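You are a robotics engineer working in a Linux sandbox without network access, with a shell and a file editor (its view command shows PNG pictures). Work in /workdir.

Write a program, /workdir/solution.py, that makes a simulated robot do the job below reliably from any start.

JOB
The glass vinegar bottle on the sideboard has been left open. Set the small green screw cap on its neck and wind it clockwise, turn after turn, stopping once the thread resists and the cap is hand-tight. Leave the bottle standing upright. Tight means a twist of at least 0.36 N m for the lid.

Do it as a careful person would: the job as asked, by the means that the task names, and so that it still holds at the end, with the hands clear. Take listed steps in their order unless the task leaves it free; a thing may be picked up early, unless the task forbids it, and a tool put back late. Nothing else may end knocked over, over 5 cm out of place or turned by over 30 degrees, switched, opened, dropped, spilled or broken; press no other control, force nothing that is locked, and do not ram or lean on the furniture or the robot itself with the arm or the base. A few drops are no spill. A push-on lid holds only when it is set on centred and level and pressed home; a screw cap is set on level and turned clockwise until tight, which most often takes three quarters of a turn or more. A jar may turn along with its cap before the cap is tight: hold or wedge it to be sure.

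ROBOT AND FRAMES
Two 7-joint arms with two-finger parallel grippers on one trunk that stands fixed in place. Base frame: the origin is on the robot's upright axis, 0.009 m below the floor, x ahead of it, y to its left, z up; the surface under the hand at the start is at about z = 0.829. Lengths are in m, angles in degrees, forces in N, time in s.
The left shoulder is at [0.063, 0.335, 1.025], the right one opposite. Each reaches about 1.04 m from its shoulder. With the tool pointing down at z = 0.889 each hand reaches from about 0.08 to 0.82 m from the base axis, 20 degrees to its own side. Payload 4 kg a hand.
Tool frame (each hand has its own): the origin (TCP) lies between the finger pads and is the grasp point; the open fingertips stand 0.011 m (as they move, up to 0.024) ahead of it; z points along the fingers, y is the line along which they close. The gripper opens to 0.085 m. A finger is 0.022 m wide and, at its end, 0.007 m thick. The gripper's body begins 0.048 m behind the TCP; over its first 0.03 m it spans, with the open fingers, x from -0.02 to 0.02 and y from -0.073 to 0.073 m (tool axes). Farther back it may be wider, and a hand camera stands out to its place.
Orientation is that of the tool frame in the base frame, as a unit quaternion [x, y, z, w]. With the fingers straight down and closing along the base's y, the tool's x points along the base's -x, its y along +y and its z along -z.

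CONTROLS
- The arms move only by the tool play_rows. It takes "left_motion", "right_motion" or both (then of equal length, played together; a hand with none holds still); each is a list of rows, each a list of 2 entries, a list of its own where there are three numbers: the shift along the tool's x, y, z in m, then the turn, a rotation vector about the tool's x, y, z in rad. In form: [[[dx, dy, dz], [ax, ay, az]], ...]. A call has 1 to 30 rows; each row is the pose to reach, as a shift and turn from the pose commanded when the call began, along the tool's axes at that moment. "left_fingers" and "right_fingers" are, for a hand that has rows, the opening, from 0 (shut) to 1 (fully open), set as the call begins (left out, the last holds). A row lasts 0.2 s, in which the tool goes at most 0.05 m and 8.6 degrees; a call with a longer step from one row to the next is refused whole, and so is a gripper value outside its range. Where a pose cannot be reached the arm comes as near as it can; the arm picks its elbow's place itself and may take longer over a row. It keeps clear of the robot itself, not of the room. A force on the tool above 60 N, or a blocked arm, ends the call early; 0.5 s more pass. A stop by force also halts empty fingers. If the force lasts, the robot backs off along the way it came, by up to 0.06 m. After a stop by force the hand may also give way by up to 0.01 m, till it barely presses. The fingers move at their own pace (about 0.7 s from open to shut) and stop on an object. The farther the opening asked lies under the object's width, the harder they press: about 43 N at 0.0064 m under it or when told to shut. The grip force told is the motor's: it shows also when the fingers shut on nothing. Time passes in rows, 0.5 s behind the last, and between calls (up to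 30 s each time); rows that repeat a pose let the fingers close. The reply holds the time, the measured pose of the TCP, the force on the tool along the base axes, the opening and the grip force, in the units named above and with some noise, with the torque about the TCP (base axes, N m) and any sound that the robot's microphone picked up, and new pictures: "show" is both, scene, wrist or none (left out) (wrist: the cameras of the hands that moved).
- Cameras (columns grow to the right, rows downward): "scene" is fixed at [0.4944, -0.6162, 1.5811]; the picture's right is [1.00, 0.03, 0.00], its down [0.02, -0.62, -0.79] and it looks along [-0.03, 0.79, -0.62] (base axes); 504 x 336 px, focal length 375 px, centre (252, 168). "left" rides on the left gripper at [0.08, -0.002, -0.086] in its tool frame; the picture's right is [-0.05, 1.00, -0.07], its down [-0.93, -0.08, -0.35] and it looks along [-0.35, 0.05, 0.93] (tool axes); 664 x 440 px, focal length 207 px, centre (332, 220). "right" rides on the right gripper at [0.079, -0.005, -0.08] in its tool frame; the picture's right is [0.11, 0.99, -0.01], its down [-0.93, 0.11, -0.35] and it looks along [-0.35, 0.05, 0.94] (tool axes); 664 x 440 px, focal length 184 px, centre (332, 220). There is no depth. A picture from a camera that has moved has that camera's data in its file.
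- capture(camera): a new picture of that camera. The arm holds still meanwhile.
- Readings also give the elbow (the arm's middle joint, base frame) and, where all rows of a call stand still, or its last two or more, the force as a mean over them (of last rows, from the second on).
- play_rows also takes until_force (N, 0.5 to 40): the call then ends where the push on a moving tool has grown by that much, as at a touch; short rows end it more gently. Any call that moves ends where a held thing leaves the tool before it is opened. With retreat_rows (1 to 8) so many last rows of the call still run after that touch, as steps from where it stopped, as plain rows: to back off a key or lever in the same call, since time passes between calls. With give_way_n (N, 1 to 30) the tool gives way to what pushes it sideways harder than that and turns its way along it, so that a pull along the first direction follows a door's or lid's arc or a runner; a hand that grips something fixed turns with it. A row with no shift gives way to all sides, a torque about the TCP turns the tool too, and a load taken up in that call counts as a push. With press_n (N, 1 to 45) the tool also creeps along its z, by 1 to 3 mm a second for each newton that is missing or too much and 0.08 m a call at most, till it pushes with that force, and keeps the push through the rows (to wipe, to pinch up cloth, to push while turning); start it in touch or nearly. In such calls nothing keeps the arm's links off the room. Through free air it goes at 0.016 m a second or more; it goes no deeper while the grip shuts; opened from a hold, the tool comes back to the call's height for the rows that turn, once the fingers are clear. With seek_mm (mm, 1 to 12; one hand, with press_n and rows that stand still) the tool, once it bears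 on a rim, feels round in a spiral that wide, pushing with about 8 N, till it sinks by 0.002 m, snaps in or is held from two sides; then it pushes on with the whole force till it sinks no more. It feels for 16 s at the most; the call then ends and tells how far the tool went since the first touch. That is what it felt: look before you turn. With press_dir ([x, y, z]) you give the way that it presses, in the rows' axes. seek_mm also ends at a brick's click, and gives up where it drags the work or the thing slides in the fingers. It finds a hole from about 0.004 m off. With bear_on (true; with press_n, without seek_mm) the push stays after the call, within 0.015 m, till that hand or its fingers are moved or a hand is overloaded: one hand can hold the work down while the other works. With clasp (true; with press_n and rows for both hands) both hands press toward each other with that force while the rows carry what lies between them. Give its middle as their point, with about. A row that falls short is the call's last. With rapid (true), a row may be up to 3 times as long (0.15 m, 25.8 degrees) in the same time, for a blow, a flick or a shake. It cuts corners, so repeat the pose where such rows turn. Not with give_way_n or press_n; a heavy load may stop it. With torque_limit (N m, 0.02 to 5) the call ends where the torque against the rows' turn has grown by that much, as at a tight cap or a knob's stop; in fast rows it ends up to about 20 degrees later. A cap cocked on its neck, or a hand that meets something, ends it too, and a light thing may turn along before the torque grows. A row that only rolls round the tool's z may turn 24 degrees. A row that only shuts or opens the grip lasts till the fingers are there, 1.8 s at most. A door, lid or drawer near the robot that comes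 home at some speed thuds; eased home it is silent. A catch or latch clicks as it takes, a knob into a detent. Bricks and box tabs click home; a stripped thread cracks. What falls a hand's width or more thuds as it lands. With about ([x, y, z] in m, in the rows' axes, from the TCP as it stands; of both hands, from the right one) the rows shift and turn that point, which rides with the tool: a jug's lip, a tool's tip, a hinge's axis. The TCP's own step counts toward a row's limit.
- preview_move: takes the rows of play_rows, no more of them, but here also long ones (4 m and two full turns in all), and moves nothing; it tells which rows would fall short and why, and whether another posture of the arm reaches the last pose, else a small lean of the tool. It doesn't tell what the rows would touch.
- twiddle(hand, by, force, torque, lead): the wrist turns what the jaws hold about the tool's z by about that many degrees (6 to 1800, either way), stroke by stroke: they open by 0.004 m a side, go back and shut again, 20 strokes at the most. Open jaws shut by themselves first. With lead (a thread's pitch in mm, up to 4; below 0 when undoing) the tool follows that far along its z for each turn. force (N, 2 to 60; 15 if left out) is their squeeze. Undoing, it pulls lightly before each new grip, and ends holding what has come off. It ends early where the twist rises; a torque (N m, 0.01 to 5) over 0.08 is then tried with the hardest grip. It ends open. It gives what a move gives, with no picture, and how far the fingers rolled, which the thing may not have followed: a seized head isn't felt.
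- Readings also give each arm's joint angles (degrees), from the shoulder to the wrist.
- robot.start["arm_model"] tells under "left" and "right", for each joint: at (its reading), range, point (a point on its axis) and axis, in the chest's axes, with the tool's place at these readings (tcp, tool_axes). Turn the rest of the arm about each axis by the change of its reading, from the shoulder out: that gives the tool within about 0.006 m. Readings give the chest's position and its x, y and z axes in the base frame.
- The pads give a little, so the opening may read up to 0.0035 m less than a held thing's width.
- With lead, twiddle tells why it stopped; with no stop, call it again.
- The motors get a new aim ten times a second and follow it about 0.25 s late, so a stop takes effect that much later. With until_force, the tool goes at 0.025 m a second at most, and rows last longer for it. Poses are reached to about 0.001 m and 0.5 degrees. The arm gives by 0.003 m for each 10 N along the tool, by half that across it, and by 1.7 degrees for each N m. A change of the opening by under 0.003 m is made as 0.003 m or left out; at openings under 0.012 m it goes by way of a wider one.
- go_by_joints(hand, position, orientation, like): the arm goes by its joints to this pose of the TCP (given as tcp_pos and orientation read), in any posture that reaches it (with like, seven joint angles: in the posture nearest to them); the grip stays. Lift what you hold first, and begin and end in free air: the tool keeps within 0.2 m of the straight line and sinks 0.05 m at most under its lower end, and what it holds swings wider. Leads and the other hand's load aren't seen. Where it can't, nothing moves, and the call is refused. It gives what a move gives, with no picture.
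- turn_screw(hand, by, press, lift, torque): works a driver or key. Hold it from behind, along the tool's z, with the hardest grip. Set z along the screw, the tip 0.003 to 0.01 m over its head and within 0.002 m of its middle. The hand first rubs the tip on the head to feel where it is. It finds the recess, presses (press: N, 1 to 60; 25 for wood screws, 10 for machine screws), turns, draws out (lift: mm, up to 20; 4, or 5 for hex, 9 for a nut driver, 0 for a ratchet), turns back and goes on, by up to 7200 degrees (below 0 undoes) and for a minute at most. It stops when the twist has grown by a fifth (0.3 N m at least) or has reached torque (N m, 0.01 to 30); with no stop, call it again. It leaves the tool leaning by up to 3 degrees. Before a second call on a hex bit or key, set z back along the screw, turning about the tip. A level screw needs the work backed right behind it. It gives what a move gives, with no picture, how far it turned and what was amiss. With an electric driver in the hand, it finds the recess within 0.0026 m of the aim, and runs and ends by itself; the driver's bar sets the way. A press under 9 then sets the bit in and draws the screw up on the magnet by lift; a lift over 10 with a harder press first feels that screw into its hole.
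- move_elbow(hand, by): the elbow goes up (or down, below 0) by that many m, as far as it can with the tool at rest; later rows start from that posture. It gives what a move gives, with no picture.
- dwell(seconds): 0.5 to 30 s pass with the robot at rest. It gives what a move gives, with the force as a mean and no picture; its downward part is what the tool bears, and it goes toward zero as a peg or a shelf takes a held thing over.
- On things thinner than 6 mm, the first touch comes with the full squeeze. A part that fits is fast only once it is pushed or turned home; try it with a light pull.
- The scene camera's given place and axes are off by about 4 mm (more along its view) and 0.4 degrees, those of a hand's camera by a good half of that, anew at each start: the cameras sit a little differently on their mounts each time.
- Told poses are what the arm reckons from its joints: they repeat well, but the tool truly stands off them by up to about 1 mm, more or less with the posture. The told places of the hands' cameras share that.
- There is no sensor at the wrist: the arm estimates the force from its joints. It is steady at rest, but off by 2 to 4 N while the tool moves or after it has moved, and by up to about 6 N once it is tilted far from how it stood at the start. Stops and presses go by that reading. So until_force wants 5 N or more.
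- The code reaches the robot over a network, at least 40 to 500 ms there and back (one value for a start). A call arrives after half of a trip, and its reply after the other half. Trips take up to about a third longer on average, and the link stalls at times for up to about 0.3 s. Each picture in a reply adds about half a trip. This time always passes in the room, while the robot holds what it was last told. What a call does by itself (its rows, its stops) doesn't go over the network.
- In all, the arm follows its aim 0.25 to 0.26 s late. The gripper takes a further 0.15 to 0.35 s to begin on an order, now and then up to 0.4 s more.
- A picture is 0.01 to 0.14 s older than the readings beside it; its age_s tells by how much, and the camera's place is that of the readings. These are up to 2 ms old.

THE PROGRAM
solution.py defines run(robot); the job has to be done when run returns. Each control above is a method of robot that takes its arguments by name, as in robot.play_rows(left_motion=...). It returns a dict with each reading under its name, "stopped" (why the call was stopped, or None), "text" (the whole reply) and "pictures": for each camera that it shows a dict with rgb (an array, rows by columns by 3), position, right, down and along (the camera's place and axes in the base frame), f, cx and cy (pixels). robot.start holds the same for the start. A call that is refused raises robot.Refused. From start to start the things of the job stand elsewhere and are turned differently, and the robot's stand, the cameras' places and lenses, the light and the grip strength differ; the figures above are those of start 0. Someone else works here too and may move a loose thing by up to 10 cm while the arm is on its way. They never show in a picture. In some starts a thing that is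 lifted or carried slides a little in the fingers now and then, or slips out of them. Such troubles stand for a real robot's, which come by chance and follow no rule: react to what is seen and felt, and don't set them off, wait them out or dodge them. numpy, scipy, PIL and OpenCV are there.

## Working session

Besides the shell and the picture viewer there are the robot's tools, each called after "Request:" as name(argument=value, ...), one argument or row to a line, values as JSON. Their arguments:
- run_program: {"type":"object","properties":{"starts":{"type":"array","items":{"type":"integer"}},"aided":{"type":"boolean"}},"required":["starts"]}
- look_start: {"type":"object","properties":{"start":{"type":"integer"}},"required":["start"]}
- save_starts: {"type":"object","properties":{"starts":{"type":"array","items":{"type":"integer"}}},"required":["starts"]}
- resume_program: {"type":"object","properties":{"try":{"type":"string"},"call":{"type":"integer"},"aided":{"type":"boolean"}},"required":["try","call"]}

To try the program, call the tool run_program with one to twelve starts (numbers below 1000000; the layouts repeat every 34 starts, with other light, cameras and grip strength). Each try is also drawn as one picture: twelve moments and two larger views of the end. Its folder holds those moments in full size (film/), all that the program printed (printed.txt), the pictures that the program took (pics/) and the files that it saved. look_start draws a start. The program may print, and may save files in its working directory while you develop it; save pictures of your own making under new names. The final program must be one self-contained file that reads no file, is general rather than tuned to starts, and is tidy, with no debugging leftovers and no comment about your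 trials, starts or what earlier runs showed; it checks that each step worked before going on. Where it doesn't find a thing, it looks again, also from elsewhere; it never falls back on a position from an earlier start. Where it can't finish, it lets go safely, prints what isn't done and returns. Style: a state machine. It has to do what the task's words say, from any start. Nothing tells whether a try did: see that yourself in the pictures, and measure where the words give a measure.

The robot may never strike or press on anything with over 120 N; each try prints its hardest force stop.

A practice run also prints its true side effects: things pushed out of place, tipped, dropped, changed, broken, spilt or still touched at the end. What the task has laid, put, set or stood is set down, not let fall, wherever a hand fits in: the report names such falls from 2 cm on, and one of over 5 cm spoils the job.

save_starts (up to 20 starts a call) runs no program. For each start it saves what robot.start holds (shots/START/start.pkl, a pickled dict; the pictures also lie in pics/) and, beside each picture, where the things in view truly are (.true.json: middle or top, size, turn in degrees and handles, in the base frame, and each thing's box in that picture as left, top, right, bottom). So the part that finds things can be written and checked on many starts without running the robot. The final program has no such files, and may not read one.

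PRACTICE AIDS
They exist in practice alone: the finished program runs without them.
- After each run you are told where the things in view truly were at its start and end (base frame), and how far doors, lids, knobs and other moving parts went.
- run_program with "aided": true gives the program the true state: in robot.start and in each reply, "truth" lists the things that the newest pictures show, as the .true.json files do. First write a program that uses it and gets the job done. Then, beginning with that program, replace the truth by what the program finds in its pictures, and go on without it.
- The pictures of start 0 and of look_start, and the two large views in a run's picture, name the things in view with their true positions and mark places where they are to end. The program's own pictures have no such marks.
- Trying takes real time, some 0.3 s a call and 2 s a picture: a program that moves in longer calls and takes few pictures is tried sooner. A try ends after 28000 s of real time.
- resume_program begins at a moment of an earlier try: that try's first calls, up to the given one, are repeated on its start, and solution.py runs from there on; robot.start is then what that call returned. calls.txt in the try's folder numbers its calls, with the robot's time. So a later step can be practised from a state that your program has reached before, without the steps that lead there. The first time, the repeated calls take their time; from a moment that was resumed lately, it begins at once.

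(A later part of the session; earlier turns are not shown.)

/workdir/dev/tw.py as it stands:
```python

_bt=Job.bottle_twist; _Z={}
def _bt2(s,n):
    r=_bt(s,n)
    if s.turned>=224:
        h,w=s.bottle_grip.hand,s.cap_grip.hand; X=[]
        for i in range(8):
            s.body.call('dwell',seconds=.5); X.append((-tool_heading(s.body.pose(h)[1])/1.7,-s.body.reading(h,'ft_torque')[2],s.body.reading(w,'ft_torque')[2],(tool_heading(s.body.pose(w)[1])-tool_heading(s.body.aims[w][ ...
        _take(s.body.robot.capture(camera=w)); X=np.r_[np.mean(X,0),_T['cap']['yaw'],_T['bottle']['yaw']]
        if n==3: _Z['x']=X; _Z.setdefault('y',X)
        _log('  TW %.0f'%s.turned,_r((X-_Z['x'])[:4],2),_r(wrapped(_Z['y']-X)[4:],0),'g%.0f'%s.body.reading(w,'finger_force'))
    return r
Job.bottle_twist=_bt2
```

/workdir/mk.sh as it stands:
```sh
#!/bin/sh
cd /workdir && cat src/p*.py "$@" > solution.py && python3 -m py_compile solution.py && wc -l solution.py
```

Request:
run_program(
  starts=[119,121,122,123,127,128],
  aided=true,
)

```text
start 119: the program crashed; ended at 228 s after 147 calls; force stops 0; side effects: pantry vinegar bottle is still touched; pantry vinegar bottle/cap is still touched; picture: runs/024_start119/film.png
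truly, at the start (base frame, m): condiment bottle middle [0.958, 0.031, 0.929], turned -120.0 degrees; box lid middle [0.471, -0.352, 0.92], turned -139.0 degrees; shoe box middle [0.471, -0.352, 0.873], turned -139.0 degrees
truly, at the end (base frame, m): condiment bottle middle [0.946, 0.046, 0.929], turned -121.0 degrees; lid middle [0.946, 0.046, 1.041], turned -147.0 degrees; cereal bowl middle [0.941, 0.197, 0.846], turned -7.0 degrees; water bottle middle [1.161, 0.179, 0.919], turned 51.0 degrees; lid middle [1.161, 0.179, 1.022], turned 51.0 degrees; top sideboard drawer middle [0.787, -0.002, 0.639], slid to 0.0 (shut 0.0, open 0.308); small spray bottle middle [1.203, 0.32, 0.925], turned -116.0 degrees
truly, parts that move: top sideboard drawer slides from 0 (shut) to 308 (open) mm: 0 at the start, 0 to 0 on the way, 0 at the end; small spray bottle trigger turns from 0 (shut) to 20 (open) degrees: -0 at the start, -0 to -0 on the way, -0 at the end; middle sideboard drawer slides from 0 (shut) to 308 (open) mm: 0 at the start, 0 to 0 on the way, 0 at the end
Traceback (most recent call last):
  File "solution.py", line 1621, in run
    try: _run(robot)
         ~~~~^^^^^^^
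  File "solution.py", line 1543, in run
    Job(robot).run()
    ~~~~~~~~~~~~~~^^
  File "solution.py", line 1130, in run
    state = getattr(self, state.name.lower())()
  File "solution.py", line 1590, in g
    try: return f(s)
                ~^^^
  File "solution.py", line 1464, in wind
    twists = self.stroke(*self.work.stroke)
  File "solution.py", line 1598, in g
    r=f(*a,**k)
  File "solution.py", line 1336, in stroke
    twists.append(self.bottle_twist(2) - slack)
                  ~~~~~~~~~~~~~~~~~^^^
  File "solution.py", line 1634, in _bt2
    _log('  TW %.0f'%s.turned,_r((X-_Z['x'])[:4],2),_r(wrapped(_Z['y']-X)[4:],0),'g%.0f'%s.body.reading(w,'finger_force'))
                                    ~~^^^^^
KeyError: 'x'

start 121: the program crashed; ended at 210 s after 139 calls; force stops 0; side effects: pantry vinegar bottle is still touched; pantry vinegar bottle/cap is still touched; picture: runs/024_start121/film.png
truly, at the start (base frame, m): condiment bottle middle [0.593, 0.153, 0.937], turned -88.0 degrees; lid middle [0.506, 0.279, 1.03], turned 71.0 degrees; lid middle [0.426, -0.195, 0.829], turned 87.0 degrees; water bottle middle [0.506, 0.279, 0.927], turned 71.0 degrees; small spray bottle trigger middle [0.449, 0.437, 1.001], turned to -0.0 degrees (shut 0.0, open 20.0); cereal bowl middle [0.34, 0.276, 0.854], turned 34.0 degrees; box lid middle [0.406, -0.486, 0.928], turned -125.0 degrees; small spray bottle middle [0.42, 0.427, 0.933], turned -161.0 degrees
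truly, at the end (base frame, m): condiment bottle middle [0.593, 0.154, 0.937], turned -88.0 degrees; lid middle [0.593, 0.154, 1.048], turned -78.0 degrees; water bottle middle [0.506, 0.279, 0.927], turned 71.0 degrees; lid middle [0.506, 0.279, 1.03], turned 71.0 degrees; cereal bowl middle [0.34, 0.276, 0.854], turned 34.0 degrees; small spray bottle middle [0.42, 0.427, 0.933], turned -161.0 degrees; top sideboard drawer middle [0.372, -0.102, 0.647], slid to 0.0 (shut 0.0, open 0.308)
truly, parts that move: small spray bottle trigger turns from 0 (shut) to 20 (open) degrees: -0 at the start, -0 to -0 on the way, -0 at the end; top sideboard drawer slides from 0 (shut) to 308 (open) mm: 0 at the start, 0 to 0 on the way, 0 at the end
Traceback (most recent call last):
  File "solution.py", line 1621, in run
    try: _run(robot)
         ~~~~^^^^^^^
  File "solution.py", line 1543, in run
    Job(robot).run()
    ~~~~~~~~~~~~~~^^
  File "solution.py", line 1130, in run
    state = getattr(self, state.name.lower())()
  File "solution.py", line 1590, in g
    try: return f(s)
                ~^^^
  File "solution.py", line 1464, in wind
    twists = self.stroke(*self.work.stroke)
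  File "solution.py", line 1598, in g
    r=f(*a,**k)
  File "solution.py", line 1336, in stroke
    twists.append(self.bottle_twist(2) - slack)
                  ~~~~~~~~~~~~~~~~~^^^
  File "solution.py", line 1634, in _bt2
    _log('  TW %.0f'%s.turned,_r((X-_Z['x'])[:4],2),_r(wrapped(_Z['y']-X)[4:],0),'g%.0f'%s.body.reading(w,'finger_force'))
                                    ~~^^^^^
KeyError: 'x'

start 122: the program crashed; ended at 252 s after 146 calls; force stops 0; side effects: pantry vinegar bottle is still touched; pantry vinegar bottle/cap is still touched; picture: runs/024_start122/film.png
truly, at the start (base frame, m): condiment bottle middle [0.841, -0.114, 0.935], turned -24.0 degrees; box lid middle [0.553, -0.347, 0.926], turned -126.0 degrees
truly, at the end (base frame, m): condiment bottle middle [0.84, -0.115, 0.935], turned -24.0 degrees; lid middle [0.84, -0.115, 1.047], turned -143.0 degrees; box lid middle [0.553, -0.347, 0.926], turned -126.0 degrees; shoe box middle [0.553, -0.347, 0.879], turned -126.0 degrees; water bottle middle [1.128, 0.228, 0.925], turned 13.0 degrees
Traceback (most recent call last):
  File "solution.py", line 1621, in run
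    try: _run(robot)
         ~~~~^^^^^^^
  File "solution.py", line 1543, in run
    Job(robot).run()
    ~~~~~~~~~~~~~~^^
  File "solution.py", line 1130, in run
    state = getattr(self, state.name.lower())()
  File "solution.py", line 1590, in g
    try: return f(s)
                ~^^^
  File "solution.py", line 1464, in wind
    twists = self.stroke(*self.work.stroke)
  File "solution.py", line 1598, in g
    r=f(*a,**k)
  File "solution.py", line 1336, in stroke
    twists.append(self.bottle_twist(2) - slack)
                  ~~~~~~~~~~~~~~~~~^^^
  File "solution.py", line 1634, in _bt2
    _log('  TW %.0f'%s.turned,_r((X-_Z['x'])[:4],2),_r(wrapped(_Z['y']-X)[4:],0),'g%.0f'%s.body.reading(w,'finger_force'))
                                    ~~^^^^^
KeyError: 'x'

start 123: the program crashed; ended at 212 s after 143 calls; force stops 0; side effects: pantry vinegar bottle is still touched; pantry vinegar bottle/cap is still touched; picture: runs/024_start123/film.png
truly, at the start (base frame, m): condiment bottle middle [0.814, 0.051, 0.946], turned 2.0 degrees; box lid middle [0.543, -0.25, 0.937], turned -144.0 degrees; shoe box middle [0.543, -0.25, 0.89], turned -144.0 degrees
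truly, at the end (base frame, m): condiment bottle middle [0.813, 0.051, 0.946], turned 2.0 degrees; lid middle [0.813, 0.051, 1.057], turned -100.0 degrees; top sideboard drawer middle [0.74, 0.095, 0.656], slid to 0.0 (shut 0.0, open 0.308); water bottle middle [1.089, 0.296, 0.936], turned 9.0 degrees; lid middle [1.089, 0.296, 1.039], turned 9.0 degrees; cereal bowl middle [0.92, 0.412, 0.863], turned 95.0 degrees; box lid middle [0.543, -0.25, 0.937], turned -144.0 degrees; shoe box middle [0.543, -0.25, 0.89], turned -144.0 degrees
truly, parts that move: top sideboard drawer slides from 0 (shut) to 308 (open) mm: 0 at the start, 0 to 0 on the way, 0 at the end
Traceback (most recent call last):
  File "solution.py", line 1621, in run
    try: _run(robot)
         ~~~~^^^^^^^
  File "solution.py", line 1543, in run
    Job(robot).run()
    ~~~~~~~~~~~~~~^^
  File "solution.py", line 1130, in run
    state = getattr(self, state.name.lower())()
  File "solution.py", line 1590, in g
    try: return f(s)
                ~^^^
  File "solution.py", line 1464, in wind
    twists = self.stroke(*self.work.stroke)
  File "solution.py", line 1598, in g
    r=f(*a,**k)
  File "solution.py", line 1336, in stroke
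    twists.append(self.bottle_twist(2) - slack)
                  ~~~~~~~~~~~~~~~~~^^^
  File "solution.py", line 1634, in _bt2
    _log('  TW %.0f'%s.turned,_r((X-_Z['x'])[:4],2),_r(wrapped(_Z['y']-X)[4:],0),'g%.0f'%s.body.reading(w,'finger_force'))
                                    ~~^^^^^
KeyError: 'x'

start 127: the program crashed; ended at 240 s after 139 calls; force stops 0; side effects: pantry vinegar bottle is still touched; pantry vinegar bottle/cap is still touched; picture: runs/024_start127/film.png
truly, at the start (base frame, m): condiment bottle middle [0.648, 0.204, 0.94], turned 109.0 degrees; lid middle [0.566, 0.245, 1.034], turned 52.0 degrees; small spray bottle trigger middle [0.509, 0.389, 1.004], turned to -0.0 degrees (shut 0.0, open 20.0); water bottle middle [0.566, 0.245, 0.93], turned 52.0 degrees; small spray bottle middle [0.48, 0.378, 0.936], turned -161.0 degrees; cereal bowl middle [0.376, 0.137, 0.858], turned 141.0 degrees; lid middle [0.49, -0.242, 0.833], turned 87.0 degrees
truly, at the end (base frame, m): condiment bottle middle [0.648, 0.204, 0.94], turned 108.0 degrees; lid middle [0.648, 0.204, 1.052], turned -68.0 degrees; water bottle middle [0.566, 0.245, 0.93], turned 52.0 degrees; lid middle [0.566, 0.245, 1.034], turned 52.0 degrees; small spray bottle trigger middle [0.509, 0.389, 1.004], turned to -0.0 degrees (shut 0.0, open 20.0); small spray bottle middle [0.48, 0.378, 0.936], turned -161.0 degrees; cereal bowl middle [0.376, 0.137, 0.858], turned 141.0 degrees
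truly, parts that move: small spray bottle trigger turns from 0 (shut) to 20 (open) degrees: -0 at the start, -0 to -0 on the way, -0 at the end; top sideboard drawer slides from 0 (shut) to 308 (open) mm: 0 at the start, 0 to 0 on the way, 0 at the end
Traceback (most recent call last):
  File "solution.py", line 1621, in run
    try: _run(robot)
         ~~~~^^^^^^^
  File "solution.py", line 1543, in run
    Job(robot).run()
    ~~~~~~~~~~~~~~^^
  File "solution.py", line 1130, in run
    state = getattr(self, state.name.lower())()
  File "solution.py", line 1590, in g
    try: return f(s)
                ~^^^
  File "solution.py", line 1464, in wind
    twists = self.stroke(*self.work.stroke)
  File "solution.py", line 1598, in g
    r=f(*a,**k)
  File "solution.py", line 1336, in stroke
    twists.append(self.bottle_twist(2) - slack)
                  ~~~~~~~~~~~~~~~~~^^^
  File "solution.py", line 1634, in _bt2
    _log('  TW %.0f'%s.turned,_r((X-_Z['x'])[:4],2),_r(wrapped(_Z['y']-X)[4:],0),'g%.0f'%s.body.reading(w,'finger_force'))
                                    ~~^^^^^
KeyError: 'x'

start 128: the program crashed; ended at 309 s after 161 calls; force stops 0; side effects: pantry vinegar bottle is still touched; pantry vinegar bottle/cap is still touched; picture: runs/024_start128/film.png
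truly, at the start (base frame, m): condiment bottle middle [0.963, 0.294, 0.933], turned 75.0 degrees; box lid middle [0.575, -0.124, 0.924], turned -115.0 degrees; shoe box middle [0.575, -0.124, 0.877], turned -115.0 degrees
truly, at the end (base frame, m): condiment bottle middle [0.903, 0.23, 0.933], turned 75.0 degrees; lid middle [0.903, 0.23, 1.044], turned -135.0 degrees; cereal bowl middle [0.893, 0.448, 0.85], turned 24.0 degrees; water bottle middle [1.094, 0.43, 0.923], turned 17.0 degrees; lid middle [1.094, 0.43, 1.026], turned 17.0 degrees; small spray bottle middle [1.111, 0.599, 0.929], turned -81.0 degrees
truly, parts that move: small spray bottle trigger turns from 0 (shut) to 20 (open) degrees: -0 at the start, -0 to -0 on the way, -0 at the end; top sideboard drawer slides from 0 (shut) to 308 (open) mm: 0 at the start, 0 to 0 on the way, 0 at the end
Traceback (most recent call last):
  File "solution.py", line 1621, in run
    try: _run(robot)
         ~~~~^^^^^^^
  File "solution.py", line 1543, in run
    Job(robot).run()
    ~~~~~~~~~~~~~~^^
  File "solution.py", line 1130, in run
    state = getattr(self, state.name.lower())()
  File "solution.py", line 1590, in g
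    try: return f(s)
                ~^^^
  File "solution.py", line 1464, in wind
    twists = self.stroke(*self.work.stroke)
  File "solution.py", line 1598, in g
    r=f(*a,**k)
  File "solution.py", line 1336, in stroke
    twists.append(self.bottle_twist(2) - slack)
                  ~~~~~~~~~~~~~~~~~^^^
  File "solution.py", line 1634, in _bt2
    _log('  TW %.0f'%s.turned,_r((X-_Z['x'])[:4],2),_r(wrapped(_Z['y']-X)[4:],0),'g%.0f'%s.body.reading(w,'finger_force'))
                                    ~~^^^^^
KeyError: 'x'
```

```bash
cd /workdir && dev/sm 024; for d in runs/024*; do echo $d; grep TW $d/log.txt | sed -e 's/, /,/g' -e 's/\.0\]/]/' -e 's/\.0,/,/g' -e 's/  TW//' | tail -n +3 | tr '\n' ';'; echo; done
```

```text
119 L17 surv mb pc hb sc wind seat [13] ref 0 F9 elb 160 [0.0, -0.02, -0.03, -0.02]
121 L19 surv pc hb sc wind seat [14] ref 0 F11 elb 139 [0.0, -0.01, -0.02, -0.02]
122 L20 surv pc hb sc wind seat [19] ref 0 F8 elb 85 [0.0, -0.01, -0.04, -0.01]
123 L21 surv pc hb sc wind seat [16] ref 0 F9 elb 60 [0.0, 0.0, -0.05, -0.09]
127 L25 surv pc hb sc wind seat [16] ref 0 F9 elb 91 [0.0, 0.04, 0.04, -0.02]
128 L26 surv mb pc hb hb sc wind seat [17] ref 0 F12 elb 91 [0.0, 0.01, 0.0, 0.0]
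runs/024_start119

runs/024_start121

runs/024_start122

runs/024_start123

runs/024_start127

runs/024_start128
```

```bash
cd /workdir; sed -i "s/if n==3: _Z/if n==3 or not _Z: _Z/" dev/tw.py; ./mk.sh dev/hooks.py dev/tw.py; dev/lg 024_start128 'STATE hold_bottle' 32 | grep -v -e cpu -e snap | sed -e 's/ F \[.*//' | cut -c1-120
```

```text
1636 solution.py
STATE hold_bottle #42
  #43 t105 L 0  [0.7346,0.0976,1.0047] hd -19.8 p 45.1 w 31.2
  #44 t108 L 0  [0.8203,0.2376,1.1944] hd -10.1 p 44.8 w 31.2
  #45 t109 R 1 {'right': 1.0} [0.4499,-0.3402,1.2501] hd -7.8 p 45.1 w 85.1
  #46 t115 R 0  [0.7004,0.1694,1.1269] hd 19.7 p 20.0 w 85.1
  #47 t117 R 0  [0.7947,0.2028,1.0132] hd 19.9 p 20.1 w 85.1
  > locate open_bottle_score n1 [0.9037,0.232,0.8167] score 0.51 err [0.7,-0.0,0.7]
STATE plan #48
  > plan State.HOLD_BOTTLE room 14 pick L-5/45/0 hold R35/20/95 stroke 20..-25
STATE hold_bottle #48
  #49 t120 R 0  [0.7001,0.1689,1.1271] hd 19.9 p 20.0 w 85.1
  #50 t125 R 0  [0.4496,-0.3399,1.2503] hd -8.1 p 44.9 w 85.1
  #51 t128 L 0  [0.7896,0.2857,1.1155] hd -24.7 p 45.2 w 31.2
  #52 t130 R 1 {'right': 1.0} [0.4499,-0.3396,1.2502] hd -8.1 p 45.0 w 85.1
  #53 t134 R 0  [0.7602,0.1316,1.1266] hd 34.8 p 20.1 w 85.1
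  #54 t144 R 0  [0.8423,0.1882,1.0151] hd 35.2 p 20.1 w 85.1
  > locate open_bottle_score n1 [0.9039,0.2323,0.8167] score 0.52 err [0.9,0.3,0.7]
  #56 t146 R 5  [0.8421,0.1894,0.9383] hd 35.1 p 19.9 w 85.1
  > locate open_bottle_score n2 [0.9037,0.2321,0.8167] score 0.56 err [0.7,0.1,0.7]
  #58 t150 R 9  [0.9048,0.232,0.9112] hd 34.7 p 19.9 w 85.1
  #59 t152 R 1 {'right': 0.0} [0.9048,0.2324,0.9112] hd 35.0 p 20.0 w 64.2
STATE seat_cap #59
  #60 t155 L 8  [0.8413,0.2089,1.0928] hd 19.8 p 44.7 w 31.2
  > fit_cap n1 [0.8477,0.2115,1.0765] misfit 0.36 err [0.7,0.5,-0.5]
  > locate collar_score n1 [0.9047,0.2308,0.8167] score 0.51 err [0.7,-1.2,0.7]
```

Request:
run_program(
  starts=[119,116,121],
  aided=true,
)

```text
start 119: the program ran to its end; ended at 500 s after 375 calls; force stops 0; side effects: none; picture: runs/025_start119/film.png
truly, at the start (base frame, m): condiment bottle middle [0.958, 0.031, 0.929], turned -120.0 degrees; box lid middle [0.471, -0.352, 0.92], turned -139.0 degrees; shoe box middle [0.471, -0.352, 0.873], turned -139.0 degrees
truly, at the end (base frame, m): condiment bottle middle [0.966, 0.033, 0.929], turned -135.0 degrees; box lid middle [0.471, -0.352, 0.92], turned -139.0 degrees; shoe box middle [0.471, -0.352, 0.873], turned -139.0 degrees
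truly, parts that move: top sideboard drawer slides from 0 (shut) to 308 (open) mm: 0 at the start, 0 to 0 on the way, 0 at the end; small spray bottle trigger turns from 0 (shut) to 20 (open) degrees: -0 at the start, -0 to -0 on the way, -0 at the end; middle sideboard drawer slides from 0 (shut) to 308 (open) mm: 0 at the start, 0 to 0 on the way, 0 at the end
The cap is wound on by 353 degrees, to a twist of 0.64 N m.

start 116: the program ran to its end; ended at 400 s after 254 calls; force stops 0; side effects: none; picture: runs/025_start116/film.png
truly, at the start (base frame, m): condiment bottle middle [0.87, 0.018, 0.929], turned 32.0 degrees; box lid middle [0.523, -0.239, 0.92], turned -134.0 degrees; shoe box middle [0.523, -0.239, 0.873], turned -134.0 degrees
truly, at the end (base frame, m): condiment bottle middle [0.868, 0.02, 0.929], turned 25.0 degrees; box lid middle [0.523, -0.239, 0.92], turned -134.0 degrees; shoe box middle [0.523, -0.239, 0.873], turned -134.0 degrees
truly, parts that move: top sideboard drawer slides from 0 (shut) to 308 (open) mm: 0 at the start, 0 to 0 on the way, 0 at the end
The cap is wound on by 288 degrees, to a twist of 0.74 N m.

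start 121: the program ran to its end; ended at 404 s after 304 calls; force stops 0; side effects: none; picture: runs/025_start121/film.png
truly, at the start (base frame, m): condiment bottle middle [0.593, 0.153, 0.937], turned -88.0 degrees; lid middle [0.506, 0.279, 1.03], turned 71.0 degrees; lid middle [0.426, -0.195, 0.829], turned 87.0 degrees; water bottle middle [0.506, 0.279, 0.927], turned 71.0 degrees; small spray bottle trigger middle [0.449, 0.437, 1.001], turned to -0.0 degrees (shut 0.0, open 20.0); cereal bowl middle [0.34, 0.276, 0.854], turned 34.0 degrees; box lid middle [0.406, -0.486, 0.928], turned -125.0 degrees; small spray bottle middle [0.42, 0.427, 0.933], turned -161.0 degrees
truly, at the end (base frame, m): condiment bottle middle [0.591, 0.152, 0.937], turned -95.0 degrees; lid middle [0.506, 0.279, 1.03], turned 71.0 degrees; lid middle [0.591, 0.152, 1.048], turned -129.0 degrees; box lid middle [0.406, -0.486, 0.928], turned -125.0 degrees; water bottle middle [0.506, 0.279, 0.927], turned 71.0 degrees; small spray bottle middle [0.42, 0.427, 0.933], turned -161.0 degrees; cereal bowl middle [0.34, 0.276, 0.854], turned 34.0 degrees; shoe box middle [0.406, -0.486, 0.881], turned -125.0 degrees
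truly, parts that move: small spray bottle trigger turns from 0 (shut) to 20 (open) degrees: -0 at the start, -0 to -0 on the way, -0 at the end; top sideboard drawer slides from 0 (shut) to 308 (open) mm: 0 at the start, 0 to 0 on the way, 0 at the end
The cap is wound on by 310 degrees, to a twist of 0.75 N m.
```

```bash
cd /workdir && for d in runs/025*; do echo $d; grep TW $d/log.txt | sed -e 's/, /,/g' -e 's/\.0\]/]/' -e 's/\.0,/,/g' -e 's/  TW//' | tail -n +3 | tr '\n' ';'; echo; done
```

```text
runs/025_start116
 240 [0.03,0.1,0.13,0.04] [15,1] g43; 255 [0.25,0.26,0.35,0.2] [29,1] g43; 266 [0.22,0.21,0.25,0.22] [39,5] g43; 270 [0.45,0.45,0.61,0.65] [41,6] g42; 270 [0,0,0,0] [40,5.0] g0; 285 [0.45,0.34,0.33,0.51] [49,6] g42; 288 [0.52,0.44,0.34,0.65] [49,6] g43;
runs/025_start119
 240 [-0.03,-0.11,-0.06,0.03] [15,1] g32; 255 [0.17,0.1,-0,0.29] [29,1] g33; 270 [0.17,0.29,0.38,0.22] [43,4] g33; 270 [0,0,0,0] [42,4.0] g0; 285 [0.08,-0.07,0.21,0.3] [49,10] g33; 299 [0.18,0.26,0.37,0.47] [55,10] g33; 309 [0.3,0.47,0.23,0.5] [56,11] g33; 315 [0.33,0.54,0.45,0.55] [56,11] g33; 315 [0,0,0,0] [55,10.0] g0; 330 [0.34,0.44,0.24,0.35] [56,10] g32; 335 [0.28,0.4,0.25,0.24] [56,10] g34; 340 [0.34,0.49,0.3,0.39] [56,11] g33; 347 [0.47,0.55,0.6,0.43] [56,11] g33; 350 [0.53,0.65,0.68,0.52] [56,11] g33; 353 [0.49,0.68,0.62,0.48] [56,11] g33;
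runs/025_start121
 240 [0.01,0.01,-0.35,-0.09] [15,0] g25; 255 [0.21,0.29,0.14,0.17] [30,0] g25; 270 [0.37,0.4,0.19,0.29] [41,0] g25; 270 [0,0,0,0] [41,0.0] g0; 285 [0.32,0.28,0.26,0.21] [48,0] g25; 290 [0.51,0.47,0.47,0.41] [49,1] g25; 295 [0.33,0.4,0.24,0.3] [48,0] g25; 299 [0.23,0.16,0.23,0.22] [48,0] g25; 304 [0.43,0.4,0.54,0.35] [51,3] g25; 307 [0.55,0.66,0.62,0.77] [53,5] g25; 310 [0.49,0.6,0.49,0.4] [54,6] g25;
```

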